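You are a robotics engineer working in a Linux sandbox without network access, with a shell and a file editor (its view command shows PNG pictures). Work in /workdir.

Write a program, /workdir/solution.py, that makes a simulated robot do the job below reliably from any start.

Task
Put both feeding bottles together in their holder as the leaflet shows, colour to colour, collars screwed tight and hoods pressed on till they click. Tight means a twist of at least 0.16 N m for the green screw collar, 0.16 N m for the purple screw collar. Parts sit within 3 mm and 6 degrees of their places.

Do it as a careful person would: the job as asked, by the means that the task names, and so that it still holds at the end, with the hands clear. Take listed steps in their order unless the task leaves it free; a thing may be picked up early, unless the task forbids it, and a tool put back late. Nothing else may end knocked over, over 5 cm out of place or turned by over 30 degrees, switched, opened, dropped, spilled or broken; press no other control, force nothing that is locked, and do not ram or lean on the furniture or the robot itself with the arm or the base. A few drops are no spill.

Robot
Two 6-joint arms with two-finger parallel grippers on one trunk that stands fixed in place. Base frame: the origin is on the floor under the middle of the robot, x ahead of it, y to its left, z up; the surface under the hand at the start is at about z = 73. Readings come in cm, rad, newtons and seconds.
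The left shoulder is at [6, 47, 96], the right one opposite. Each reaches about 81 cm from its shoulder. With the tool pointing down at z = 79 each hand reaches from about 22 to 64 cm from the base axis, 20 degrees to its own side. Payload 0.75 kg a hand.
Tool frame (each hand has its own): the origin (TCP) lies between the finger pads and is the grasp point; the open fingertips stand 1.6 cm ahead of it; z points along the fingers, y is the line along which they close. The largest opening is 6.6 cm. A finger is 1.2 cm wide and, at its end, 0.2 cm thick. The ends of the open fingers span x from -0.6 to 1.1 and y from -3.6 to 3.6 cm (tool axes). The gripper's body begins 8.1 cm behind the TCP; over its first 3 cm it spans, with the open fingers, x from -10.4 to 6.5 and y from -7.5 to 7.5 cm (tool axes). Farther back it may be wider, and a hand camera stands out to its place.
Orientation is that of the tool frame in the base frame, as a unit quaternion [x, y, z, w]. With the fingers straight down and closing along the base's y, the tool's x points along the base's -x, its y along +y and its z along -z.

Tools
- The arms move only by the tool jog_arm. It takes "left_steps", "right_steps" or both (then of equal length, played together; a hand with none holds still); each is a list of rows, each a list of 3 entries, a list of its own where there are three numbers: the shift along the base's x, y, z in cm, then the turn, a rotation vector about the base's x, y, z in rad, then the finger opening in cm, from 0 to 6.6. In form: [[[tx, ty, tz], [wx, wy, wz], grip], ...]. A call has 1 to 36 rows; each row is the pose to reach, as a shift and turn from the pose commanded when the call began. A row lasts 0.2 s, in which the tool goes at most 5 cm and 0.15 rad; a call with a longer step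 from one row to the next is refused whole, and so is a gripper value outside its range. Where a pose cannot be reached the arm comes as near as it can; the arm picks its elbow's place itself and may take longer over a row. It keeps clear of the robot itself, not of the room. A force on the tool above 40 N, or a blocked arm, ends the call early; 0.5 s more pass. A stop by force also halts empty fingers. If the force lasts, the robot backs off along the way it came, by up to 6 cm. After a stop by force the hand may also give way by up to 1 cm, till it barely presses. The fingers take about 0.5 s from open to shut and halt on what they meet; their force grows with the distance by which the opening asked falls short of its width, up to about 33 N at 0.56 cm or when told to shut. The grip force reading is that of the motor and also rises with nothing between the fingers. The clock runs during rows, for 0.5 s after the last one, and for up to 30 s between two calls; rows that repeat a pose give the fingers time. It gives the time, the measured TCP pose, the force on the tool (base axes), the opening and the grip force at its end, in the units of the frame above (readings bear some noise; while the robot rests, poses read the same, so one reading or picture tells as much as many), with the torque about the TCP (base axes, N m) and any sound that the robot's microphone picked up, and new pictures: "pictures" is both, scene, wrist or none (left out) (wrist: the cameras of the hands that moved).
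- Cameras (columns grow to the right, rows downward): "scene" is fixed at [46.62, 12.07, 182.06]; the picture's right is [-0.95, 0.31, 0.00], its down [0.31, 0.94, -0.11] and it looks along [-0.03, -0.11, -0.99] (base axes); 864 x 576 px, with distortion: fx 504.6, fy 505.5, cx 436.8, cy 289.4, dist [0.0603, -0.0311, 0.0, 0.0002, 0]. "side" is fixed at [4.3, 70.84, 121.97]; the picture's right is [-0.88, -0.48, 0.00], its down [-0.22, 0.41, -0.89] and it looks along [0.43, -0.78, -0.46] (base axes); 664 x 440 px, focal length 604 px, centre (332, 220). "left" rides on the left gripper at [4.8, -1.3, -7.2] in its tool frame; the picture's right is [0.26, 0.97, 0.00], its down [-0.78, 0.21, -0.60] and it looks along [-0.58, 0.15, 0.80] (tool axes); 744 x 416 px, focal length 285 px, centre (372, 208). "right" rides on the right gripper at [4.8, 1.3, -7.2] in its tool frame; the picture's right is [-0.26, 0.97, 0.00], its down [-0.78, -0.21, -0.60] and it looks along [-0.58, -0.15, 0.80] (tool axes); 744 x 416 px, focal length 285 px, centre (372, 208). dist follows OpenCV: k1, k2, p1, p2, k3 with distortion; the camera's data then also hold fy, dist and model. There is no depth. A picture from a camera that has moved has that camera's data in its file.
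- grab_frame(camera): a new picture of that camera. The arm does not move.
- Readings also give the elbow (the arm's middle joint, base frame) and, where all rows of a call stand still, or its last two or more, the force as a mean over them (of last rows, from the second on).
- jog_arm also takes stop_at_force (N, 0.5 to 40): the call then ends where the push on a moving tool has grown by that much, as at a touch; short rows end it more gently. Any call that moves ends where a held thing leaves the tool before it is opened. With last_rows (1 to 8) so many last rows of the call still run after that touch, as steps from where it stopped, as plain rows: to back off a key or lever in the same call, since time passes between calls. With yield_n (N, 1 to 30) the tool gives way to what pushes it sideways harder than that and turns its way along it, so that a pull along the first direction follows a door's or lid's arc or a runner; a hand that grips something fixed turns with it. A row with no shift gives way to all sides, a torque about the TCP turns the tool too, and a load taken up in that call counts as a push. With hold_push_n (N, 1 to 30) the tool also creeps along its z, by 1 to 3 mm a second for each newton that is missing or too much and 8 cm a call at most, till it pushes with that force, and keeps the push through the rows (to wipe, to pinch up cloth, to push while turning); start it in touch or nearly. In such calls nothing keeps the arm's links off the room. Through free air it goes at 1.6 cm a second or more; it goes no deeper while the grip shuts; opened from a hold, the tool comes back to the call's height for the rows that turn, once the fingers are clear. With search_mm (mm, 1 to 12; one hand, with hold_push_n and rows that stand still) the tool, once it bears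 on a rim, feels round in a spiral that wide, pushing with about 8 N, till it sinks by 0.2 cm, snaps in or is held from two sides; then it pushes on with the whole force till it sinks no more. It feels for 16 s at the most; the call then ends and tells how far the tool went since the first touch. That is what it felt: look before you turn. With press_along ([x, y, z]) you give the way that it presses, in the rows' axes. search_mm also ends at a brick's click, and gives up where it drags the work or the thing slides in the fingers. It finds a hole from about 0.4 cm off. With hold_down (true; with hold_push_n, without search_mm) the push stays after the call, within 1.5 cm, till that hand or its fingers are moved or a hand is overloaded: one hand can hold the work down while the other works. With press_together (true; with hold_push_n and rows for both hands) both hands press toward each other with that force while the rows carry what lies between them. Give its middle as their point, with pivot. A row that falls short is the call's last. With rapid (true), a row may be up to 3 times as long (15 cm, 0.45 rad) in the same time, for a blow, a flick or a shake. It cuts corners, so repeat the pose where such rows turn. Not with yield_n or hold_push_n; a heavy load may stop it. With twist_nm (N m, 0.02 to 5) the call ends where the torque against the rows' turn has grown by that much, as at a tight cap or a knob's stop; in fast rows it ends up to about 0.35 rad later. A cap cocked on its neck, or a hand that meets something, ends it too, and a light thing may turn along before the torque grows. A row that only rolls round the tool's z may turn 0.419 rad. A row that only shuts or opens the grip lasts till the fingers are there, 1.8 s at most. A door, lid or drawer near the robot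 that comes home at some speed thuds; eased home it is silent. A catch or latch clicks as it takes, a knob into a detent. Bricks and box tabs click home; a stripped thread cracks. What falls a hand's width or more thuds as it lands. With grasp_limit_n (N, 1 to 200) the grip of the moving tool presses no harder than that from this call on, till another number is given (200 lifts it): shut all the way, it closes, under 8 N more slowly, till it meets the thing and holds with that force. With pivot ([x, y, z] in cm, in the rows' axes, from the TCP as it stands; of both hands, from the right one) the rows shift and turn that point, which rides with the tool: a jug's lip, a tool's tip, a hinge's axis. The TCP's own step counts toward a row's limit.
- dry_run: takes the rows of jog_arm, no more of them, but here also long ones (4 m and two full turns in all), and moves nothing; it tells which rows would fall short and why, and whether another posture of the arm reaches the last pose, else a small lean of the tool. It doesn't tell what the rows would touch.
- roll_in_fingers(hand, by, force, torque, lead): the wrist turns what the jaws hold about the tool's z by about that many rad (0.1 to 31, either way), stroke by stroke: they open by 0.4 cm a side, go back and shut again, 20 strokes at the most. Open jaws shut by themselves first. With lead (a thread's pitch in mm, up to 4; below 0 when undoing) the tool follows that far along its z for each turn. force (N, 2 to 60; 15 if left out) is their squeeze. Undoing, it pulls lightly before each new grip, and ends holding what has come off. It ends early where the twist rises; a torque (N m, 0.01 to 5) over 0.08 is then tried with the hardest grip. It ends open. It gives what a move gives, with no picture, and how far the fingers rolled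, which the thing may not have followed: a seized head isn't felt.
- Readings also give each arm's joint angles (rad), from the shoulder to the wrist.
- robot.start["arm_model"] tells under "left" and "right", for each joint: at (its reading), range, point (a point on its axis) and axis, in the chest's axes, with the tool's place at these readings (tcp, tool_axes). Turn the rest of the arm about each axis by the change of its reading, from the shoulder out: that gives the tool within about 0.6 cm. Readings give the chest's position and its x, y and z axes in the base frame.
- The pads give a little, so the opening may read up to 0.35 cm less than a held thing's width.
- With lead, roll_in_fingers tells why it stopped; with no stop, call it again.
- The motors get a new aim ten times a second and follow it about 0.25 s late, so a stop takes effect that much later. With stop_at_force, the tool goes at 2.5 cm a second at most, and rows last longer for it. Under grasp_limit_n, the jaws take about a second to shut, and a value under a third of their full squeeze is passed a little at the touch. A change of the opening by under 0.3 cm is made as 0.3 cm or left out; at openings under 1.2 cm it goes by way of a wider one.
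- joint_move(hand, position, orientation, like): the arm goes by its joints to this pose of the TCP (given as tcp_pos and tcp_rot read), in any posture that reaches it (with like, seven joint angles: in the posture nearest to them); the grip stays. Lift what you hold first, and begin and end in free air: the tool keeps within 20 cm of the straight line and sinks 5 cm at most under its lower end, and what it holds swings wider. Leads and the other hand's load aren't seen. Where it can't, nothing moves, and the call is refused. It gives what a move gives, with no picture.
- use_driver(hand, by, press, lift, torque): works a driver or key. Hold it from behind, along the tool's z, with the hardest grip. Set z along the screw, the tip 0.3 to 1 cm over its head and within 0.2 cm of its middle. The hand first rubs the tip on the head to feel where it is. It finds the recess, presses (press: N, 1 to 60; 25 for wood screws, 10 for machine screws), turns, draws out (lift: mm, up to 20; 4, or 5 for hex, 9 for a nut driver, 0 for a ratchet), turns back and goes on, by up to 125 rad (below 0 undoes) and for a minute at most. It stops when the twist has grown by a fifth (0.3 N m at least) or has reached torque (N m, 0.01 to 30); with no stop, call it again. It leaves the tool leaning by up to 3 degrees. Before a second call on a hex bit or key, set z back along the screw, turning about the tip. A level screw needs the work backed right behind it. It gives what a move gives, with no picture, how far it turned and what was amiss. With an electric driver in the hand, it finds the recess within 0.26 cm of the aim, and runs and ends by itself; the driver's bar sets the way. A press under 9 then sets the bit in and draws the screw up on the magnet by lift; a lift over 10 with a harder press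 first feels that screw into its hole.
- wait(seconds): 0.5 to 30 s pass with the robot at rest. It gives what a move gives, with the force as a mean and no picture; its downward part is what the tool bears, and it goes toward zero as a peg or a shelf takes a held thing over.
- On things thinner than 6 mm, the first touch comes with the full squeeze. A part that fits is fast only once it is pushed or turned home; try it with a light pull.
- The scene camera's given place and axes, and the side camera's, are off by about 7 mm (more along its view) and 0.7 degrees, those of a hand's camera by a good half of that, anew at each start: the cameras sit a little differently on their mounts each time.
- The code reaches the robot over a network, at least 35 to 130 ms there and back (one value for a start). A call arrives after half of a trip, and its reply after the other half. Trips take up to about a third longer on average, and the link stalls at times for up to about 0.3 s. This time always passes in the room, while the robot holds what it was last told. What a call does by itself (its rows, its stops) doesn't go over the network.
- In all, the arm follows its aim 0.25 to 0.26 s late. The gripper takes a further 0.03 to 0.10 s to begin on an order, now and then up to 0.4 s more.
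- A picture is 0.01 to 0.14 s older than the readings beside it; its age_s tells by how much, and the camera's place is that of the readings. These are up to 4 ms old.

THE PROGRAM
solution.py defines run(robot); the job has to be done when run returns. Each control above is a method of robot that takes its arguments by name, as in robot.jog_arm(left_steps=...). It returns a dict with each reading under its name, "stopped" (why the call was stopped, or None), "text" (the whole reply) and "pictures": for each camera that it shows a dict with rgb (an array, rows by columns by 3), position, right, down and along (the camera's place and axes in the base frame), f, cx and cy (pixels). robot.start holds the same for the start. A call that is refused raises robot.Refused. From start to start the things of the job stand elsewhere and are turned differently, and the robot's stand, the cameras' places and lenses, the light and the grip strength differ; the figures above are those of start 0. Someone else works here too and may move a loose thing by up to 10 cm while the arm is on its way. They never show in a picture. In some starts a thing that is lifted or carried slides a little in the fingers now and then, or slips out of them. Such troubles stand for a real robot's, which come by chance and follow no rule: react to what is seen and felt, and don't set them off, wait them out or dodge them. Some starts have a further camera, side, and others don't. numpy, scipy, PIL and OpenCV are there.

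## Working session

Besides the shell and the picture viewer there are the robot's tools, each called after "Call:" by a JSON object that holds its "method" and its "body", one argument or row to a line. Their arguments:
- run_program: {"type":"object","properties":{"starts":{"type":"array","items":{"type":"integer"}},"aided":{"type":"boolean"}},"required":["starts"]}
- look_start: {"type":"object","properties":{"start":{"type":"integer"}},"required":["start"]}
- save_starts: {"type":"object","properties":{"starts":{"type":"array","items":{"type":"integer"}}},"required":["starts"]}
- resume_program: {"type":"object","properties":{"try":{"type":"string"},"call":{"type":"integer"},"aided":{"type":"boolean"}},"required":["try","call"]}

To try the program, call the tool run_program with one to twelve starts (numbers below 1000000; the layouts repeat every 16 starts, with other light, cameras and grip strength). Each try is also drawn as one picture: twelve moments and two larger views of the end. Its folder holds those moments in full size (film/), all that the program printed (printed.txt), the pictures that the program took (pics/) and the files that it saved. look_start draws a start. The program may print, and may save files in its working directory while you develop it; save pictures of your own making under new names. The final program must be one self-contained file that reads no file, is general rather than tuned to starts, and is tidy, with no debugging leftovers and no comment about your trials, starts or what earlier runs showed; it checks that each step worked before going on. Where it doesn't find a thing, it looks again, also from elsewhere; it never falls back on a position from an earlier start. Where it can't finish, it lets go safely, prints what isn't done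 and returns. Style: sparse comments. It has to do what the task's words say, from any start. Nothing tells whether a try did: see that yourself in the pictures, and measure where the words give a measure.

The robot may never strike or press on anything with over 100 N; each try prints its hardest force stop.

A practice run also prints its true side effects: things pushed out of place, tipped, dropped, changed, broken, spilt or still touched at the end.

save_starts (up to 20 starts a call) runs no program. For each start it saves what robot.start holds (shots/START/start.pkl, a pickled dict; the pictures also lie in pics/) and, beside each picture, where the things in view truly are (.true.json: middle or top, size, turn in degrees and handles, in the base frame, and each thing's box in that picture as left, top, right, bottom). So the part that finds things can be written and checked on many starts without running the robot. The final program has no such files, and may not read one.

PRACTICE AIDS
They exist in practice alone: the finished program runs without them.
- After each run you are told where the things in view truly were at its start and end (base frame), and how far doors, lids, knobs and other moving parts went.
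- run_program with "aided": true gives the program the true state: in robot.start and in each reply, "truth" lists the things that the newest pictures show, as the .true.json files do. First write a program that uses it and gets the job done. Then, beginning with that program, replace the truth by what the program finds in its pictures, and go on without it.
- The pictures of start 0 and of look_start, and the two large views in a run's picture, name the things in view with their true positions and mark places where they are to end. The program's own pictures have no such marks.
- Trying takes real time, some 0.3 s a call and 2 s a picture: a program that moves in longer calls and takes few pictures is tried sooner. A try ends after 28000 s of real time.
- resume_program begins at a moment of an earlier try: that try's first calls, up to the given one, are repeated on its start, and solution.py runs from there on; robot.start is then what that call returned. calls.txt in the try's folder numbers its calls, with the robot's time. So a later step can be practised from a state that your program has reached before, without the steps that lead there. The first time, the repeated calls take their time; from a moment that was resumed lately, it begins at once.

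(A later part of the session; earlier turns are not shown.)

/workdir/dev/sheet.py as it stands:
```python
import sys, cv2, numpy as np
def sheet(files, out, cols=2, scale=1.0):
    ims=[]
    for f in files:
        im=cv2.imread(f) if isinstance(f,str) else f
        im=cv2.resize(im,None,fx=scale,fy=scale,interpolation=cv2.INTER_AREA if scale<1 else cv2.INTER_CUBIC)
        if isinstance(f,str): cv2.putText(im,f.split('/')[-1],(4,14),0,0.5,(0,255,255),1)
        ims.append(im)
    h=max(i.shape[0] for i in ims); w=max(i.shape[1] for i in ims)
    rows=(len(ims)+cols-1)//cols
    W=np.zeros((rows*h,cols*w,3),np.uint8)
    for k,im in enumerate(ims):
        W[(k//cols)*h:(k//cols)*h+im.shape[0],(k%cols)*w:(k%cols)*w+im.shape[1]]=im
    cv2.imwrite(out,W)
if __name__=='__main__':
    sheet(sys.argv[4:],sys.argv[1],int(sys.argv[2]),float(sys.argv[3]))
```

```bash
cd /workdir && cat src/4_arm.py src/6_plan.py
```

```text
# ---------------------------------------------------------------- arms

UPPER_ARM, FOREARM, HAND = np.array([5.955, 0, 30]), 30.0, 19.97
REACH = 59.5
LOW = np.array([-1.9, -1.3, 0.3, -1.7, 0.35, -2.9])
HIGH = np.array([1.9, 1.15, 2.8, 1.7, 2.1, 2.9])
STIFFNESS = np.array([200, 200, 200, 150, 150, 20.0])
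ARM_DOUBT = np.array([.015, .01, .01, .04, .04, .04, .4, .4, .5, .007, .007, .007, .4, .3, .5, .005, .005, .005])


class Arm:
    """One arm. Its unknowns are six joint offsets, the pose of its foot and that of its camera."""

    def __init__(self, robot, name):
        self.robot, self.name = robot, name
        self.side = 1 if name == 'left' else -1
        self.shoulder = np.array([6, 47 * self.side, 96.0])
        self.signs = np.array([-1, 1, 1, -1, 1, -1]) if name == 'left' else np.ones(6)
        self.errors = np.zeros(18)
        self.home = np.array([0, -0.65, 2.2, 0, 1.5, 0])
        self.opening, self.synced, self.heard = 6.6, False, ''
        self.held = self.grip = self.grasp = self.view = None
        # Friction acts as play: command minus reading = centre + direction * half width.
        self.play = np.array([[0, 4], [-12, 12], [0, 10], [0, 5], [0, 4], [0, 4]]) * 1e-3
        self.play_doubt = np.array([np.diag([1e-4, (0.4 * w) ** 2]) for w in self.play[:, 1]])
        self.read(robot.start)
        self.command, self.anchor = self.q, self.q
        self.mount = inverse(self.forward(self.q)) @ camera_pose(robot.start['pictures'][name])

    def read(self, reply):
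        self.q = np.delete(reply[self.name + '_joint angles'], 2) * self.signs
        self.refine(pose(Rotation.from_quat(reply[self.name + '_tcp_rot']).as_matrix(), reply[self.name + '_tcp_pos']), 1e-3)
        self.width = reply[self.name + '_width']
        self.force = np.array(reply[self.name + '_force'])
        self.moment = np.array(reply[self.name + '_moment'])
        self.heard += ' '.join(line for line in reply['text'].splitlines() if line.startswith('heard'))

    def refine(self, T, angle_noise):
        """Poses are read more finely than joint angles."""
        noise = np.repeat([0.01, angle_noise], 3)
        J, miss = self.jacobian(self.q) / noise[:, None], difference(T, self.forward(self.q)) / noise
        self.q = self.q + np.linalg.solve(J.T @ J + np.eye(6) / 0.001 ** 2, J.T @ miss)

    def frames(self, q):
        R = [turn(2, q[..., 0])]
        for j, axis in enumerate((1, 1, 2, 1, 2), 1):
            R.append(R[-1] @ turn(axis, q[..., j]))
        elbow = self.shoulder + R[1] @ UPPER_ARM
        return R, elbow, elbow + FOREARM * R[2][..., 2]

    def forward(self, q):
        R, _, wrist = self.frames(q)
        return pose(R[5], wrist + HAND * R[5][..., 2])

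    def jacobian(self, q):
        R, elbow, wrist = self.frames(q)
        axes = np.array([r[:, k] for r, k in zip(R, (2, 1, 1, 2, 1, 2))])
        pivots = np.array([self.shoulder, self.shoulder, elbow, wrist, wrist, wrist])
        return np.c_[np.cross(axes, wrist + HAND * R[5][:, 2] - pivots), axes].T

    def foot(self, errors):
        return shift(self.shoulder) @ from_twist(errors[..., 6:12]) @ shift(-self.shoulder)

    def tool(self, q=None, errors=None):
        errors = self.errors if errors is None else errors
        return self.foot(errors) @ self.forward((self.q if q is None else q) + errors[..., :6])

    def camera(self, q, errors):
        return self.tool(q, errors) @ self.mount @ from_twist(errors[..., 12:])

    def solve(self, T):
        """Joint readings that put the tool at T, and the room left to the limits (below 0: out of reach)."""
        T = inverse(self.foot(self.errors)) @ T
        R = T[..., :3, :3]
        wrist = T[..., :3, 3] - HAND * R[..., 2] - self.shoulder
        upper, crook = norm(UPPER_ARM), np.arctan2(UPPER_ARM[0], UPPER_ARM[2])
        d = np.clip(norm(wrist), 5, upper + FOREARM - 0.1)
        swing = np.arctan2(wrist[..., 1], wrist[..., 0])
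        rise = np.arctan2(norm(wrist[..., :2]), wrist[..., 2]) - crook
        rise = rise - np.arccos((upper ** 2 + d ** 2 - FOREARM ** 2) / (2 * upper * d))
        bend = np.pi + crook - np.arccos((upper ** 2 + FOREARM ** 2 - d ** 2) / (2 * upper * FOREARM))
        M = np.swapaxes(turn(2, swing) @ turn(1, rise + bend), -1, -2) @ R
        q = np.stack([swing, rise, bend, np.arctan2(M[..., 1, 2], M[..., 0, 2]), np.arccos(np.clip(M[..., 2, 2], -1, 1)),
                      np.arctan2(M[..., 2, 1], -M[..., 2, 0])], -1) - self.errors[:6]
        return q, np.minimum(np.minimum(q - LOW, HIGH - q).min(-1), (REACH - norm(wrist)) / 10)

    def bearing(self, point):
        return np.arctan2(point[..., 1] - self.shoulder[1], point[..., 0] - self.shoulder[0])

    def downward(self, point, roll=0.0, lean=0.0):
        return turn(2, self.bearing(point)) @ turn(1, -np.asarray(lean)) @ turn(2, roll) @ turn(1, np.pi)

    def sync(self):
        """Rows count from the commanded pose, which a stop leaves unknown; a joint move sets it anew."""
        T = self.forward(self.q)
        try:
            reply = self.robot.joint_move(hand=self.name, position=T[:3, 3].tolist(),
                                          orientation=Rotation.from_matrix(T[:3, :3]).as_quat().tolist(),
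                                          like=np.insert(self.q * self.signs, 2, 0).tolist())
        except self.robot.Refused:
            return
        self.command, self.synced = self.q.copy(), not reply['stopped']
        self.play_doubt[:, 0, 0] += self.play[:, 1] ** 2
        self.read(reply)

    def send(self, commands, **options):
        path = [self.command]
        for command in commands:
            stride = to_twist(inverse(self.forward(path[-1])) @ self.forward(command))
            count = int(max(norm(stride[:3]) / 4.5, max(norm(stride[3:]), abs(command - path[-1])[5]) / 0.135)) + 1
            path += list(np.linspace(path[-1], command, count + 1)[1:])
        for first in range(1, len(path), 36):
            steps = difference(self.forward(np.array(path[first:first + 36])), self.forward(self.command))
            for before, step in zip(steps, steps[1:]):
                if norm(step[3:] - before[3:]) > np.pi:
                    step[3:] -= 2 * np.pi * unit(step[3:])
            rows = [[step[:3].tolist(), step[3:].tolist(), self.opening] for step in steps]
            reply = self.robot.jog_arm(**{self.name + '_steps': rows}, **options)
            self.read(reply)
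            self.command = path[first:first + 36][-1]
            if reply['stopped']:
                self.command, self.synced = self.q + self.play[:, 0], 'now the measured one' in reply['stopped']
                self.play_doubt[:, 0, 0] += self.play[:, 1] ** 2
                raise Trouble(f"the {self.name} arm stopped: {reply['stopped']}")

    def drive(self, path, free=True):
        """Follow joint readings, leading each joint by its play; in free air the play is learnt."""
        q, start, command, way, commands = self.q, self.q, self.command, np.zeros(6), []
        for target in path:
            moves = abs(target - q) > 0.0012
            way = np.where(moves, np.sign(target - q), way)
            command = np.where(moves, target + self.play[:, 0] + way * self.play[:, 1], command)
            q = np.where(moves, target, q)
            commands.append(command)
        self.send(commands + commands[-1:])
        self.play_doubt[:, 0, 0] += 0.0005 ** 2 + (0.01 * norm((q - start)[1:5])) ** 2
        for j in np.flatnonzero(way * free):
            h, P = np.array([1, way[j]]), self.play_doubt[j]
            gain = P @ h / (h @ P @ h + 0.002 ** 2)
            self.play[j] += gain * (self.command[j] - self.q[j] - h @ self.play[j])
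            self.play_doubt[j] -= np.outer(gain, h @ P)

    def follow(self, corners, speed=3.5):
        """Run through joint postures with a soft start and end."""
        corners = np.array(corners)
        strides = to_twist(inverse(self.forward(corners[:-1])) @ self.forward(corners[1:]))
        effort = np.maximum(norm(strides[:, :3]) / speed, norm(strides[:, 3:]) / 0.11)
        effort = np.r_[0, np.cumsum(np.maximum(effort, abs(np.diff(corners, axis=0)).max(1) / 0.2) + 1e-6)]
        t = np.linspace(0, 1, int(effort[-1] * 1.2) + 2)[1:]
        t = (t - 0.5 * np.sin(2 * np.pi * t) / (2 * np.pi)) * effort[-1]
        self.drive(np.stack([np.interp(t, effort, column) for column in corners.T], 1))

    def line(self, T, count):
        start, t = self.tool(), np.arange(1, count + 1)[:, None] / count
        R = rot(t * rotvec(T[:3, :3] @ start[:3, :3].T)) @ start[:3, :3]
        path, room = self.solve(pose(R, start[:3, 3] + t * (T[:3, 3] - start[:3, 3])))
        if room[-1] < -0.08 or abs(np.diff(np.r_[[self.q], path], axis=0)).max() > 1:
            raise Trouble(f'the {self.name} arm cannot reach')
        return path

    def move(self, T, speed=1.2, free=True):
        away = to_twist(inverse(self.tool()) @ T)
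        self.drive(self.line(T, int(max(norm(away[:3]) / speed, norm(away[3:]) / 0.06)) + 1), free)

    def back_off(self, way):
        """Shift the tool by as much of a way as is in reach."""
        poses = shift(np.linspace(1, 0.1, 10)[:, None] * way) @ self.tool()
        poses = poses[self.solve(poses)[1] > -0.07]
        if len(poses):
            self.move(poses[0])

    def settle(self, T, point=np.zeros(3), tolerance=0.06):
        """Bring a point that rides with the tool to its place, stirring as few joints as will do."""
        weights = np.array([1, 1, 0.3, 4, 4, 1.5])
        subsets = (np.arange(1, 64)[:, None] >> np.arange(6) & 1).astype(bool)
        for _ in range(8):
            now, J = self.tool(), self.jacobian(self.q + self.errors[:6])
            miss = np.r_[(apply(T, point) - apply(now, point))[0], rotvec(T[:3, :3] @ now[:3, :3].T)]
            if norm(miss[:2]) < tolerance and abs(miss[2]) < 0.15 and norm(miss[3:]) < 0.02:
                return
            J[:3] += np.cross(J[3:].T, now[:3, :3] @ point).T
            A = (J * weights[:, None]) * subsets[:, None]
            steps = np.linalg.solve(A.transpose(0, 2, 1) @ A + 0.5 * np.eye(6), (miss * weights @ A)[..., None])
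            cost = (((A @ steps)[..., 0] - miss * weights) ** 2).sum(1) + (A ** 2).sum((1, 2)) * 0.0015 ** 2
            cost += 1e3 * (subsets & (abs(steps[..., 0]) < 0.0013)).any(1)
            if cost.min() > 1e3:
                return
            self.drive([self.q + steps[cost.argmin(), :, 0]])

    def press(self, force):
        """Change the downward push to about this force, without pushing sideways."""
        change = np.clip(force - self.force[2], -25, 10)
        self.send([self.command - self.jacobian(self.q + self.errors[:6])[2] * change / 100 / STIFFNESS] * 2)

    def roll(self, angle, pivot, **options):
        """Turn about a line along the fingers, keeping up the present push."""
        turns = pose(turn(2, np.linspace(0, angle, int(abs(angle) / 0.134) + 2)))
        path = np.unwrap(self.solve(self.tool() @ shift(pivot) @ turns @ shift(-pivot))[0], axis=0)
        self.send(self.command + path[1:] - path[0], **options)

    def reload(self, heavy):
        """A load that is taken up or set down shifts the play."""
        self.play_doubt[1:5, 0, 0] += (0.01 if heavy else 0.001) ** 2

    def jaws(self, opening, force=200):
        self.opening = opening
        self.send([self.command] * 4, grasp_limit_n=force)



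# ---------------------------------------------------------------- planning

# A grip: height of the fingertips on the part, width there, opening before it, force, range of lean, cost.
Grip = namedtuple('Grip', 'tip width opening force least most cost')
GRIPS = {
    'holder': [Grip(1.6, 4.65, 6.6, 200, 0, 20, 0)],
    'bottle': [Grip(6.3, 4.8, 6.6, 200, 0, 60, 0), Grip(4.6, 4.8, 6.6, 200, 30, 180, 0.3)],
    'vent': [Grip(7.8, 1.1, 4.8, 20, 0, 60, 0), Grip(7.8, 1.1, 2.4, 20, 0, 85, 2), Grip(4.0, 0.75, 2.0, 20, 55, 125, 5)],
    'teat': [Grip(0.55, 2.55, 5.0, 2, 0, 90, 0), Grip(0.55, 2.55, 3.6, 2, 0, 90, 2), Grip(1.0, 2.5, 4.0, 2, 90, 110, 2),
             Grip(2.4, 1.05, 2.2, 2, 0, 180, 8)],
    'collar': [Grip(0.35, 4.85, 6.6, 200, 0, 180, 0), Grip(0.75, 4.85, 5.8, 200, 0, 180, 2)],
    'hood': [Grip(0.4, 4.8, 6.6, 200, 0, 180, 0), Grip(0.7, 4.8, 5.8, 200, 0, 180, 2)],
}
# A seat: height of the part's foot over its base, of the narrow passage over the seat, and of free air.
Seat = namedtuple('Seat', 'height rim clear')
SEATS = {'bottle': Seat(1.1, 2.25, 4.5), 'vent': Seat(3.6, 0.7, 9), 'teat': Seat(11.1, 1.4, 3.5),
         'collar': Seat(10.05, 1.3, 6.8), 'hood': Seat(11.8, 0.6, 5.2), None: Seat(0, 0, 3)}
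PAD = np.array([0.3, 0, 0.85])
BACK = 7.0
SPINS = pose(turn(2, np.radians(np.arange(0, 360, 15))))
LEANS = np.array([*range(-175, -45, 10), *range(-45, 45, 5), *range(45, 180, 10)])
RAISES = np.array([[0, 0, 0, 0, 0, 0], [0, -0.1, 0, 0, 0.05, 0], [0, -0.22, 0, 0, 0.15, 0], [0, -0.45, 0.2, 0, 0.2, 0],
                   [0, -0.75, 0.45, 0, 0.2, 0]])

Plan = namedtuple('Plan', 'cost arm grip grasp goal')


def hand_points(opening):
    z, across, outer, side = grid([1.6, 0.5, -1, -3, -5.5], [-1, 1], [0, 1], [-1, 1])
    fingers = np.c_[0.3 + across * (0.55 + 0.24 * (1.6 - z)), side * (opening / 2 + outer * (0.25 + 0.4 * (1.6 - z))), z]
    boxes = [(np.linspace(-10.4, 6.5, 6), np.linspace(-7.5, 7.5, 5), [-8.1]), ([3.3, 6.3], [-2.8, 0, 2.8], [-6.5]),
             ([-13.5, 7], np.linspace(-7.5, 7.5, 4), [-11.5, -17])]
    return np.concatenate([fingers] + [np.stack(grid(*box), 1) for box in boxes])


def spins(kind):
    return SPINS if kind in RESTS else SPINS[:1]


@cache
def grasps(kind):
    """The ways to hold a thing: tool poses in its frame, in each turn about its axis, with grips and costs."""
    ways = []
    for grip in GRIPS[kind]:
        leans = np.radians(LEANS[(abs(LEANS) >= grip.least) & (abs(LEANS) <= grip.most)])
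        twists = ([0], [0]) if kind in RESTS else ([-np.pi / 2, np.pi / 2], np.linspace(-0.2, 0.2, 7))
        for lean, roll, cant in zip(*grid(leans, *twists)):
            height = grip.tip + max(0.75 * np.cos(lean) + 0.7 * abs(np.sin(lean)), 0.7)
            R = turn(2, roll) @ turn(1, np.pi + lean) @ turn(0, cant)
            ways.append((lift(height) @ pose(R) @ shift(-PAD), grip, grip.cost + 3 * lean ** 2 + 80 * cant ** 2))
    poses, grips, costs = zip(*ways)
    return spins(kind) @ np.array(poses)[:, None], grips, np.array(costs)


class Planner(World):
    """Chooses grasps, places and paths that are in reach and clear of everything known."""

    def clearance(self, points, but, floor=1):
        """The least gap of each set of points. Height over the table and boards counts floor times."""
        gaps = np.minimum(floor * (points[..., 2] - TABLE - 0.1), SHAPES['stand'].distance(points))
        for thing in self.known(*but):
            for shape, _, offset in thing.pieces:
                at = thing.T @ offset
                near = norm(points - at[:3, 3]) < shape.radius + shape.high + 4
                local = apply(inverse(at), points[near])
                over = floor * (local[:, 2] - 0.9) if shape is SHAPES['board'] else -np.inf
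                gaps[near] = np.minimum(gaps[near], np.maximum(shape.distance(local), over))
        return gaps.min(-1)

    def rate(self, arm, tools, opening, rise, but):
        """The cost of working at each tool pose, which is left backwards and upwards."""
        stations = np.array([tools @ shift(-BACK * Z), tools @ shift(-BACK / 2 * Z), tools, lift(rise) @ tools])
        q, room = arm.solve(stations)
        room, cost = room.min(0), np.full(tools.shape[:-2], np.inf)
        fine = room > 0.02
        if fine.any():
            gap = self.clearance(apply(stations[:, fine], hand_points(opening)), but, floor=8).min(0)
            q = q[0, fine]
            cost[fine] = (np.where(gap > 0.25, 2 * np.maximum(2 - gap, 0) ** 2, np.inf) + 0.05 / room[fine]
                          + 0.4 * q[:, 3] ** 2 + 0.03 * q[:, 5] ** 2 + 0.2 * np.minimum(norm(q - arm.q), 1.5))
        return cost

    def options(self, thing, T, base=None):
        """The cost of holding a thing that is at T, on a base or on the table, for each arm, grasp and turn."""
        poses, grips, _ = grasps(thing.kind)
        openings, rise = np.array([grip.opening for grip in grips]), SEATS[base and thing.kind].clear
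        costs = np.empty((2, *poses.shape[:2]))
        for opening in set(openings):
            rows = openings == opening
            costs[:, rows] = [self.rate(arm, T @ poses[rows], opening, rise, [thing, base]) for arm in self.arms]
        return costs

    def join(self, thing, start, end, goal):
        poses, grips, costs = grasps(thing.kind)
        total = costs + start.min(2) + end.min(2)
        arm, way = np.unravel_index(total.argmin(), total.shape)
        return Plan(total.min(), self.arms[arm], grips[way], poses[way, start[arm, way].argmin()], goal)

    def plan(self, thing, goals, base=None):
        """The best way to the first of some goals that can be reached; for a part, else to a rest on the way."""
        start, plans = self.options(thing, thing.T, base if base and base.distance(thing.centre()[None]) < 2 else None), []
        if not np.isfinite(start.min()):
            return None
        for goal in goals:
            end = self.options(thing, goal, base)
            direct = self.join(thing, start, end, goal)
            if np.isfinite(direct.cost):
                return direct
        for rest in self.rests(thing) if base else []:
            between = self.options(thing, rest)
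            first, second = self.join(thing, start, between, rest), self.join(thing, between, end, goal)
            plans.append(first._replace(cost=first.cost + min(second.cost, 100 + 10 * tilt_of(rest))))
            if sum(plan.cost < 100 for plan in plans) > 6:
                break
        return min((plan for plan in plans if np.isfinite(plan.cost)), key=lambda plan: plan.cost, default=None)

    def exposed(self, points):
        """How much too near points are to the table's edge for a thing that falls there."""
        return np.maximum(16 - self.inland(points), 0)

    def roomy(self, thing, poses, gap):
        """Which of these poses put a thing well on the table and apart from all others."""
        points = apply(poses, thing.skin())
        points[..., 2] = TABLE + 0.5
        return (self.inland(points).min(-1) > 4) & (self.clearance(points, [thing], floor=100) > gap)

    def rests(self, thing):
        """Poses at free places on the table: first those near the thing, then those that both arms reach."""
        spots = np.stack(grid(np.arange(30, 66, 2.0), np.arange(-70, 71, 2.0), [0]), 1)
        off = abs(np.array([norm((spots - arm.shoulder)[:, :2]) for arm in self.arms]) - 47)
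        cost = 0.15 * norm((spots - thing.centre())[:, :2]) + self.exposed(spots)
        cost[~self.roomy(thing, np.array([thing.resting(spot, 0, 0, TABLE) for spot in spots]), 4)] = np.inf
        for stretch in 4 * [off.min(0)] + 3 * [off.max(0)]:
            spot = spots[(cost + stretch).argmin()]
            cost[norm(spots - spot) < 9] = np.inf
            poses = np.array([thing.resting(spot, np.radians(tilt), yaw, TABLE) for tilt in RESTS[thing.kind][:2]
                              for yaw in (np.arange(10) * np.pi / 5 if tilt else [0])])
            yield from poses[self.roomy(thing, poses, 2)]

    def nearest(self, point):
        return min(self.arms, key=lambda arm: norm((point - arm.shoulder)[:2]))

    def holder_goals(self):
        """Places for the holder from which each arm reaches its ring, the best first. None where it may stay."""
        dx, dy, yaw = grid(np.arange(-24, 25, 1.5), np.arange(-24, 25, 1.5), np.radians(np.arange(-180, 180, 10)))
        poses = self.holder.moved(self.holder.T, np.c_[dx, dy, np.zeros((len(dx), 3)), yaw])
        rings = apply(poses, np.array(list(RINGS.values())))
        away = np.array([norm((rings - arm.shoulder)[..., :2]) for arm in self.arms])
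        own, change = away[[0, 1], :, [0, 1]].T, 0.06 * np.hypot(dx, dy) + 0.5 * abs(yaw)
        cost = (0.03 * np.maximum(own - 55, 0) ** 2 + 3 * np.maximum(away.min(0) - 56, 0)).sum(1) + change
        cost += 1.5 * (change > 0.01) + 0.15 * self.exposed(rings).sum(1)
        best = np.argsort(cost)[:6000]
        best = best[cost[best] < cost[change.argmin()]]
        return poses[best][self.roomy(self.holder, poses[best], 1.5)][:200:10]

    def route(self, arm, q):
        """Postures that lead to q, raised as far as is needed to keep hand and load clear."""
        self.carry(arm)
        points = hand_points(max(arm.width, arm.opening))
        if arm.held:
            points = np.r_[points, apply(inverse(arm.tool()) @ arm.held.T, arm.held.skin())]
        routes = []
        for first, second in zip(*grid(*[range(len(RAISES))] * 2)):
            corners = [arm.q, np.clip(arm.q + RAISES[first], LOW, HIGH + 0.2) if first else arm.q,
                       np.clip(q + RAISES[second], LOW, HIGH + 0.2), q]
            path = np.concatenate([np.linspace(a, b, 2 + int(abs(b - a)[:5].max() / 0.04 + abs(b - a)[5] / 0.2))
                                   for a, b in zip(corners, corners[1:])])
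            swept = apply(arm.tool(path), points)
            gaps, steps = self.clearance(swept, [arm.held]), norm(np.diff(swept, axis=0)).max(1)
            cost = (np.maximum(3.5 - gaps[1:], 0) ** 3 * steps).sum() + 0.3 * steps.sum()
            routes.append((gaps.min() < min(gaps[0], gaps[-1], 1) - 0.3, cost, path))
        blocked, _, path = min(routes, key=lambda route: route[:2])
        if blocked:
            raise Trouble(f'the {arm.name} arm has no free way')
        return path

    def overlook(self, arm, point, roll, lean=0.0):
        """A posture from which the hand camera sees a place on the table, or None."""
        R = arm.downward(point, roll, np.arange(lean, 1, 0.05))
        tools = pose(R, point - R @ (arm.mount[:3, 3] + [-9, 0, 28]))
        tools[:, 2, 3] = np.maximum(tools[:, 2, 3], 94)
        q, room = arm.solve(tools)
        fine = (room > 0) & (self.clearance(apply(tools, hand_points(6.6)), []) > 4)
        return q[fine.argmax()] if fine.any() else None

    def vantage(self, arm, thing, tool, tried=()):
        """A posture near a tool pose from which the camera sees a thing aslant, past the fingers and their load."""
        view, load = arm.view, [arm.held] if arm.held else []
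        view.T = arm.camera(arm.q, arm.errors)
        offsets = np.stack(grid(np.arange(-9, 10, 3.0), np.arange(-9, 10, 3.0), [0, 2, 5]), 1)
        tools, points = shift(offsets) @ tool, hand_points(arm.width)
        if load:
            points = np.r_[points, apply(inverse(arm.tool()) @ arm.held.T, arm.held.skin())]
        q, room = arm.solve(tools)
        pixels = view.project(apply(arm.tool() @ inverse(tools) @ thing.T, thing.skin()))
        shown = view.inside(pixels) * (1 - view.sample(np.maximum(view.robot, view.covered(load)), pixels))
        slant = norm(unit((tools @ arm.mount)[:, :3, 3] - thing.centre())[:, :2])
        merit = shown.mean(1) + 0.5 * np.minimum(slant, 0.6) - 0.012 * norm(offsets)
        merit -= 0.02 * len(load) * self.exposed(tools[:, :3, 3])
        merit -= sum(norm(tools[:, :3, 3] - place) < 5 for place in tried)
        merit -= 10 * (room < 0.01) + 5 * np.maximum(1.5 - self.clearance(apply(tools, points), load), 0)
        return q[merit.argmax()]
```

```bash
cd /workdir && cat src/5_world.py; sed -n 200,226p runs/052_start1057/calls.txt
```

```text
# ---------------------------------------------------------------- the world

SETS = ('green', 'purple')
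ORDER = ('bottle', 'vent', 'teat', 'collar', 'hood')
PLAIN_FIRST = ('holder', 'board', 'leaflet', 'bottle', 'vent', 'collar', 'hood', 'teat')
SCENE_DOUBT = [0.6, 0.6, 1.2, 0.012, 0.012, 0.012]
SHAKE = [0.025, 0.025, 0.025, 0.001, 0.001, 0.001]
NUDGE = np.array([0.3, 0.3, 0, 0, 0, 0])
EPS = 1e-5


def motion(poses, point):
    """The twists about a point that lead from the first pose to each of the slightly changed others."""
    D = poses[1:] @ inverse(poses[0])
    return np.c_[apply(D, point)[:, 0] - point, rotvec(D[:, :3, :3])].T / EPS


def nudged(x):
    return x + EPS * np.eye(len(x) + 1, len(x), -1)


class World:
    """What is known of arms, cameras and things, with one covariance over all their errors."""

    def __init__(self, robot):
        self.robot, self.balances = robot, {}
        self.arms = [Arm(robot, 'left'), Arm(robot, 'right')]
        self.leaflet = Thing('leaflet', 'white', [Piece(SHAPES['card'], 'white', CARD),
                                                  Piece(SHAPES['prop'], None, shift(9.65 * X))])
        self.holder = Thing('holder', 'white', [Piece(SHAPES['plate'], 'white', pose())] +
                            [Piece(SHAPES['ring'], colour, shift(place)) for colour, place in RINGS.items()])
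        self.boards = [Thing('board', 'bamboo') for _ in SETS]
        self.parts = {(kind, colour): Thing(kind, {'vent': 'blue', 'teat': 'amber'}.get(kind, colour))
                      for kind in ORDER for colour in SETS}
        self.things = [self.leaflet, self.holder, *self.boards, *self.parts.values()]
        self.arms[0].slot, self.arms[1].slot, self.scene_slot, self.shake_slot = (
            slice(0, 18), slice(18, 36), slice(36, 42), slice(42, 48))
        for i, thing in enumerate(self.things):
            thing.slot = slice(48 + 6 * i, 54 + 6 * i)
        self.P = np.diag(np.r_[ARM_DOUBT, ARM_DOUBT, SCENE_DOUBT, np.zeros(6 + 6 * len(self.things))] ** 2)
        self.scene_errors, self.shake = np.zeros(6), np.zeros(6)
        self.table, self.mounted, self.bands = np.zeros(PLAN.shape[:2]), [], 0

    def known(self, *but):
        return [thing for thing in self.things if thing.T is not None and thing not in but]

    def forget(self, slot, doubt):
        self.P[slot], self.P[:, slot] = 0, 0
        self.P[slot, slot] = np.diag(np.square(doubt))

    def loosen(self, thing, doubt):
        self.P[thing.slot, thing.slot] += np.diag(np.square(doubt))

    def update(self, G, weight, pull):
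        PG = self.P @ G.T
        K = PG @ np.linalg.inv(np.eye(len(G)) + weight @ G @ PG)
        self.P -= K @ weight @ PG.T
        self.P = (self.P + self.P.T) / 2
        x = K @ pull
        for arm in self.arms:
            arm.errors = arm.errors + x[arm.slot]
        self.scene_errors, self.shake = self.scene_errors + x[self.scene_slot], self.shake + x[self.shake_slot]
        for thing in self.known():
            thing.T = thing.moved(thing.T, x[thing.slot])

    def carry(self, arm):
        """Move the held thing along with the tool."""
        if arm.held:
            errors, thing = nudged(arm.errors), arm.held
            D = arm.tool(arm.q, errors) @ inverse(arm.tool(arm.anchor, errors))
            thing.T, F = D[0] @ thing.T, np.eye(len(self.P))
            F[thing.slot, thing.slot] = np.kron(np.eye(2), D[0, :3, :3])
            F[thing.slot, arm.slot] = motion(D, thing.centre())
            self.P = F @ self.P @ F.T
        arm.anchor = arm.q

    def let_slide(self, arm):
        """Allow for the held thing's sliding down or outward, and its pivoting between the pads."""
        slot, (_, across, along) = arm.held.slot, arm.tool()[:3, :3].T
        ways = np.array([np.r_[0.4 * Z, 0 * Z], np.r_[0.4 * along, 0 * Z], np.r_[0 * Z, 0.03 * across]])
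        self.P[slot, slot] += ways.T @ ways
        self.loosen(arm.held, [0.03, 0.03, 0, 0.003, 0.003, 0.003])
        if arm.held.kind == 'teat':
            arm.held.squash(across, min(arm.width / (1.135 * arm.grip.width), 1))

    def picture(self, arm=None):
        name = arm.name if arm else 'scene'
        return self.open(self.robot.grab_frame(camera=name)['pictures'][name], arm)

    def open(self, picture, arm):
        view = View(picture, self.balances.setdefault(arm, []), not (arm and arm.held))
        view.arm, view.given, self.shake = arm, view.T, np.zeros(6)
        self.forget(self.shake_slot, SHAKE)
        if arm:
            arm.refine(view.given @ inverse(arm.mount), 2e-4)
            self.carry(arm)
            arm.view = view
            if arm.held:
                self.let_slide(arm)
        self.aim(view)
        return view

    def aim(self, view):
        shake = from_twist(nudged(self.shake))
        if view.arm:
            view.slot, poses = view.arm.slot, view.arm.camera(view.arm.q, nudged(view.arm.errors))
        else:
            view.slot, poses = self.scene_slot, view.given @ from_twist(nudged(self.scene_errors))
        view.T, view.changes = poses[0] @ shake[0], ((view.slot, poses), (self.shake_slot, poses[0] @ shake))

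    def link(self, view, thing):
        """How the errors move a thing against the camera, and the noise of a fit that no picture averages out."""
        G, ray = np.zeros((6, len(self.P))), thing.centre() - view.T[:3, 3]
        G[:, thing.slot] = np.eye(6)
        for slot, poses in view.changes:
            G[:, slot] = -motion(poses, thing.centre())
        pixel, size = 1 / view.scale(thing.centre()), thing.size
        noise = np.zeros((6, 6))
        noise[:3, :3] = (0.01 + 0.25 * pixel) ** 2 * np.eye(3) + np.outer(ray, ray) * ((0.012 + 0.25 * pixel) / size) ** 2
        noise[3:, 3:] = ((0.025 + 0.5 * pixel) / size) ** 2 * np.eye(3)
        return G, noise

    def measure(self, view, thing, mark, slack=np.zeros(6)):
        """Fit a thing where it is expected and learn from it; slack allows for its having moved."""
        G, noise = self.link(view, thing)
        doubt = G @ self.P @ G.T + noise + np.diag(np.square(slack))
        fit = view.fit(thing, thing.T, doubt, self.known(thing))
        if fit is None or fit.share < (0.12 if thing is self.holder else 0.25):
            return None
        if fit.score < mark or fit.twist @ np.linalg.solve(doubt, fit.twist) > 18:
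            return False
        self.loosen(thing, slack)
        self.learn(view, thing, fit.weight, fit.pull)
        return True

    def learn(self, view, thing, weight, pull):
        G, noise = self.link(view, thing)
        damp = np.linalg.inv(np.eye(6) + weight @ noise)
        self.update(G, damp @ weight, damp @ pull)
        self.aim(view)

    def observe(self, view, but=()):
        """Learn from all that the picture shows, the plainest things first. Returns what became of each."""
        order = sorted(self.known(*but), key=lambda thing: PLAIN_FIRST.index(thing.kind))
        seen = dict.fromkeys(order, False)
        for mark in (0.65, 0.5, 0.33):
            if mark > 0.4 or any(seen.values()):
                seen.update({thing: self.measure(view, thing, mark) for thing in order if seen[thing] is False})
        return seen

    def map_table(self, view):
        """Add the wood that lies well below a camera to the map of the table."""
        below = unit(view.T[:3, 3] - PLAN - TABLE * Z)[..., 2] > 0.6
        wood = np.uint8(below & (view.from_above(view.maps['wood'], TABLE) > 0.5))
        wood = cv2.morphologyEx(wood, cv2.MORPH_OPEN, np.ones((13, 13))) | np.uint8(self.table > 0)
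        contours = cv2.findContours(wood, cv2.RETR_EXTERNAL, cv2.CHAIN_APPROX_SIMPLE)[0]
        contour = np.concatenate([c for c in contours if cv2.contourArea(c) >= 0.2 * max(map(cv2.contourArea, contours))])
        top = np.pad(cv2.fillConvexPoly(np.zeros_like(wood), cv2.convexHull(contour), 1)[1:-1, 1:-1], 1)
        self.table = cv2.distanceTransform(top, cv2.DIST_L2, 5) * CELL

    def inland(self, points):
        """How far points lie within the table's edge."""
        cells = np.clip((points - PLAN[0, 0])[..., :2] / CELL, 0, np.array(self.table.shape) - 1).astype(int)
        return self.table[cells[..., 0], cells[..., 1]]

    def ground(self, point):
        on_board = [board.distance(np.r_[point[:2], TABLE + 0.3][None]) < 0 for board in self.boards if board.T is not None]
        return TABLE + 0.8 * np.any(on_board)

    def seeds(self, view, thing):
        free = 1 - view.covered([other for other in self.known(thing) if other.kind != 'board' or thing.kind == 'board'])
        colours, height, radius = SEEDS[thing.kind]
        eye = view.T[:3, 3]
        on_table = self.inland(eye + (PLAN - eye) * (eye[2] - TABLE) / max(eye[2] - TABLE - height, 1)) > 0
        plans = [view.from_above(view.maps[colour or thing.colour] * free, TABLE + height) * on_table for colour in colours]
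        near, wide = ([cv2.GaussianBlur(plan, (0, 0), k * radius / CELL) for plan in plans] for k in (1, 2))
        density = np.min(np.subtract(near, wide), 0)
        density *= np.min([norm(PLAN[..., :2] - arm.shoulder[:2]) for arm in self.arms], 0) < (80 if thing.kind in RESTS else 110)
        peaks = np.argwhere((density == cv2.dilate(density, np.ones((9, 9)))) & (density > max(0.2 * density.max(), 0.02)))
        return [PLAN[i, j] for i, j in sorted(peaks, key=lambda peak: -density[tuple(peak)])[:5]]

    def candidates(self, view, thing, within=None):
        """Fits of a thing all over the picture, in each way that it can rest."""
        doubt, others = LOOSE.get(thing.kind, LOOSE['part']), self.known(thing)
        yaws = {'leaflet': range(-40, 41, 20), 'board': range(0, 180, 20)}.get(thing.kind, range(0, 360, 24))
        for seed in self.seeds(view, thing):
            if within and norm((seed - thing.centre())[:2]) > within:
                continue
            ground = self.ground(seed) if thing.kind in RESTS else TABLE
            poses = [thing.resting(seed, np.radians(tilt), np.radians(yaw), ground) for tilt in RESTS.get(thing.kind, [0])
                     for yaw in (yaws if tilt % 180 or thing.kind not in RESTS else [0])]
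            spread = np.eye(2) * (0.8 * doubt[0] * view.scale(thing.centre(poses[0]))) ** 2
            contrast = [view.slide(view.outline(thing, T, []), spread)[1] for T in poses]
            for k in {0, len(poses) - 1, *np.argsort(contrast)[-3:]}:
                fit = view.fit(thing, poses[k], np.diag(doubt ** 2), others)
                if fit:
                    yield from (fit, view.fit(thing, fit.T, np.diag((doubt / 3) ** 2), others))
                if fit and k == 0 and thing.kind in ('teat', 'collar', 'hood'):
                    yield from (view.fit(thing, T, np.diag((doubt / 2) ** 2), others) for T in self.leaning(thing, fit.T))

    def leaning(self, thing, T):
        """The pose in which a part at about T would lean on a board's edge, if there is one."""
        ways = turn(2, AROUND[::4]) @ X
        downhill = -sum(self.ground(thing.centre(T) + thing.size * way) * way for way in ways)
        return [thing.resting(thing.centre(T), 0.3, np.arctan2(downhill[1], downhill[0]), TABLE)] if norm(downhill) > 1 else []

    def perches(self, view, part, seat):
        """Fits of a part that sits on its seat, squarely or cocked to any side."""
        doubt, others = np.diag((LOOSE['part'] / 2) ** 2), self.known(part)
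        for T in (seat, *seat @ lift(0.3 + 0.35 * part.size) @ pose(rot(0.35 * turn(2, AROUND[::8]) @ X))):
            fit = view.fit(part, T, doubt, others)
            if fit:
                yield from (fit, view.fit(part, fit.T, doubt, others))

    def possible(self, thing, T):
        """Whether a pose is over the table, not where another loose part lies and not refuted twice before."""
        rivals = [other for other in self.known(thing, *self.mounted) if other.kind in RESTS and thing.kind in RESTS]
        margin = {'leaflet': 5, 'bottle': 2}.get(thing.kind, -(thing.kind in RESTS))  # The floor, too, is white.
        return (self.inland(T[:3, 3]) > margin and all(norm(other.centre() - thing.centre(T)) > 3 for other in rivals)
                and sum(norm(place - thing.centre(T)) < 3 for place in thing.phantoms) < 2)

    def adopt(self, view, thing, fits, mark):
        """Take the best of some fits as the thing's new pose, if it beats the mark."""
        fits = [fit for fit in fits if fit and fit.share > 0.3 and fit.score > 0.3 and self.possible(thing, fit.T)]
        merits = [view.merit(thing, fit) for fit in fits]
        if not fits or max(merits) < mark:
            return False
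        fit = fits[np.argmax(merits)]
        before, thing.T = thing.T, fit.T
        self.forget(thing.slot, LOOSE.get(thing.kind, LOOSE['part']) * [3, 3, 1, 1, 1, 1])
        self.learn(view, thing, fit.weight, fit.pull - fit.weight @ fit.twist)
        for bottle in self.mounted if thing is self.holder else []:
            bottle.T = thing.T @ inverse(before) @ bottle.T
            self.loosen(bottle, NUDGE)
        return True

    def search(self, view, thing):
        return self.adopt(view, thing, self.candidates(view, thing), 0.25)

    def inspect(self, view, thing, roam=True):
        """Make sure of one thing, which may have moved or been misjudged. Returns whether it was seen."""
        if thing in self.mounted:
            return self.measure(view, thing, 0.3) or self.measure(view, thing, 0.33, NUDGE)
        G, noise = self.link(view, thing)
        others, doubt = self.known(thing), LOOSE.get(thing.kind, LOOSE['part']) / 2
        near = view.fit(thing, thing.T, G @ self.P @ G.T + noise, others)
        mark = max(view.merit(thing, near) + 0.15, 0.35) if near else 0.35
        changes, held = np.zeros((1, 6)), any(thing is arm.held for arm in self.arms)
        if thing.kind in RESTS and mark < 0.85:
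            changes = np.r_[changes, 0.3 * np.eye(6)[3:5], -0.3 * np.eye(6)[3:5]]
        if held and mark < 0.6:
            changes = np.r_[changes, np.outer(np.arange(-4, 0, 0.7), np.eye(6)[2])]
        fits = [view.fit(thing, thing.moved(thing.T, change), np.diag(doubt ** 2), others) for change in changes]
        if roam and not held and (not near or near.score < 0.55 or tilt_of(thing.T) > 0.5):
            fits += self.candidates(view, thing, within=15)
        return (self.adopt(view, thing, fits, mark) or self.measure(view, thing, 0.33)
                or self.measure(view, thing, 0.33, doubt / 2))

    def check_bands(self, view):
        """The bottles' colours hardly show from above: swap the two where views from the side say so."""
        bottles = [self.parts['bottle', colour] for colour in SETS]
        self.bands += sum(view.marks(bottle, bottle.T) for bottle in bottles if bottle.T is not None)
        if self.bands < -0.8:
            self.bands, bottles[0].T, bottles[1].T = -self.bands, bottles[1].T, bottles[0].T
            for bottle in bottles:
                self.forget(bottle.slot, LOOSE['part'])

    def level(self, thing, height):
        """Learn from a thing's standing flat at a known height."""
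        G = np.zeros((3, len(self.P)))
        G[:, thing.slot] = np.eye(6)[2:5]
        weight = np.diag(1 / np.square([0.04, 0.004, 0.004]))
        self.update(G, weight, weight @ np.r_[height - thing.T[2, 3], np.cross(thing.T[:3, 2], Z)[:2]])

    def add_pegs(self, view):
        """Each board has a peg in one corner. Count one wherever the corner is not seen to be bare."""
        parts = self.known(*self.boards)
        doubtful = np.maximum(view.covered(parts), cv2.dilate(ramp(view.light, 0.6, 0.4), np.ones((3, 3))))
        for board in set(self.boards) & set(self.known()):
            board.pieces = board.pieces[:1]
            for corner in np.stack(grid([-6, 6], [-6, 6], [3.8]), 1):
                top = apply(board.T, corner)
                taken = any(part.distance(top - 2 * Z) < 0 for part in parts if part.kind != 'vent')
                if view.sample(doubtful, view.project(top)[None]) > 0.5 and not taken:
                    board.pieces.append(Piece(SHAPES['peg'], None, shift(corner * [1, 1, 0])))
200 329.1 s jog_arm
201 330.7 s jog_arm
202 332.3 s jog_arm
203 332.4 s grab_frame
204 334.5 s jog_arm
205 336.5 s jog_arm
206 336.6 s grab_frame
207 338.3 s jog_arm
208 338.4 s grab_frame
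209 343.3 s jog_arm
210 343.4 s grab_frame
211 348.2 s jog_arm
212 348.3 s grab_frame
213 349.8 s jog_arm
214 349.9 s grab_frame
215 352.1 s jog_arm
216 352.1 s grab_frame
217 353.4 s jog_arm
218 354.4 s jog_arm
219 355.8 s jog_arm
220 356.8 s jog_arm
221 359.8 s jog_arm
222 361.4 s jog_arm
223 361.4 s grab_frame
224 365.4 s jog_arm
225 366.8 s jog_arm
226 370.7 s jog_arm
```

```bash
cd /workdir && P=runs/052_start1057/pics; python3 dev/sheet.py /tmp/s.png 2 1 $P/248_right.png $P/250_right.png $P/257_right.png $P/262_scene.png; ls $P | grep png | sed -n 62,72p
```

```text
242_left.png
244_scene.png
246_right.png
248_right.png
250_right.png
257_right.png
262_scene.png
264_right.png
266_scene.png
267_scene.png
269_left.png
```

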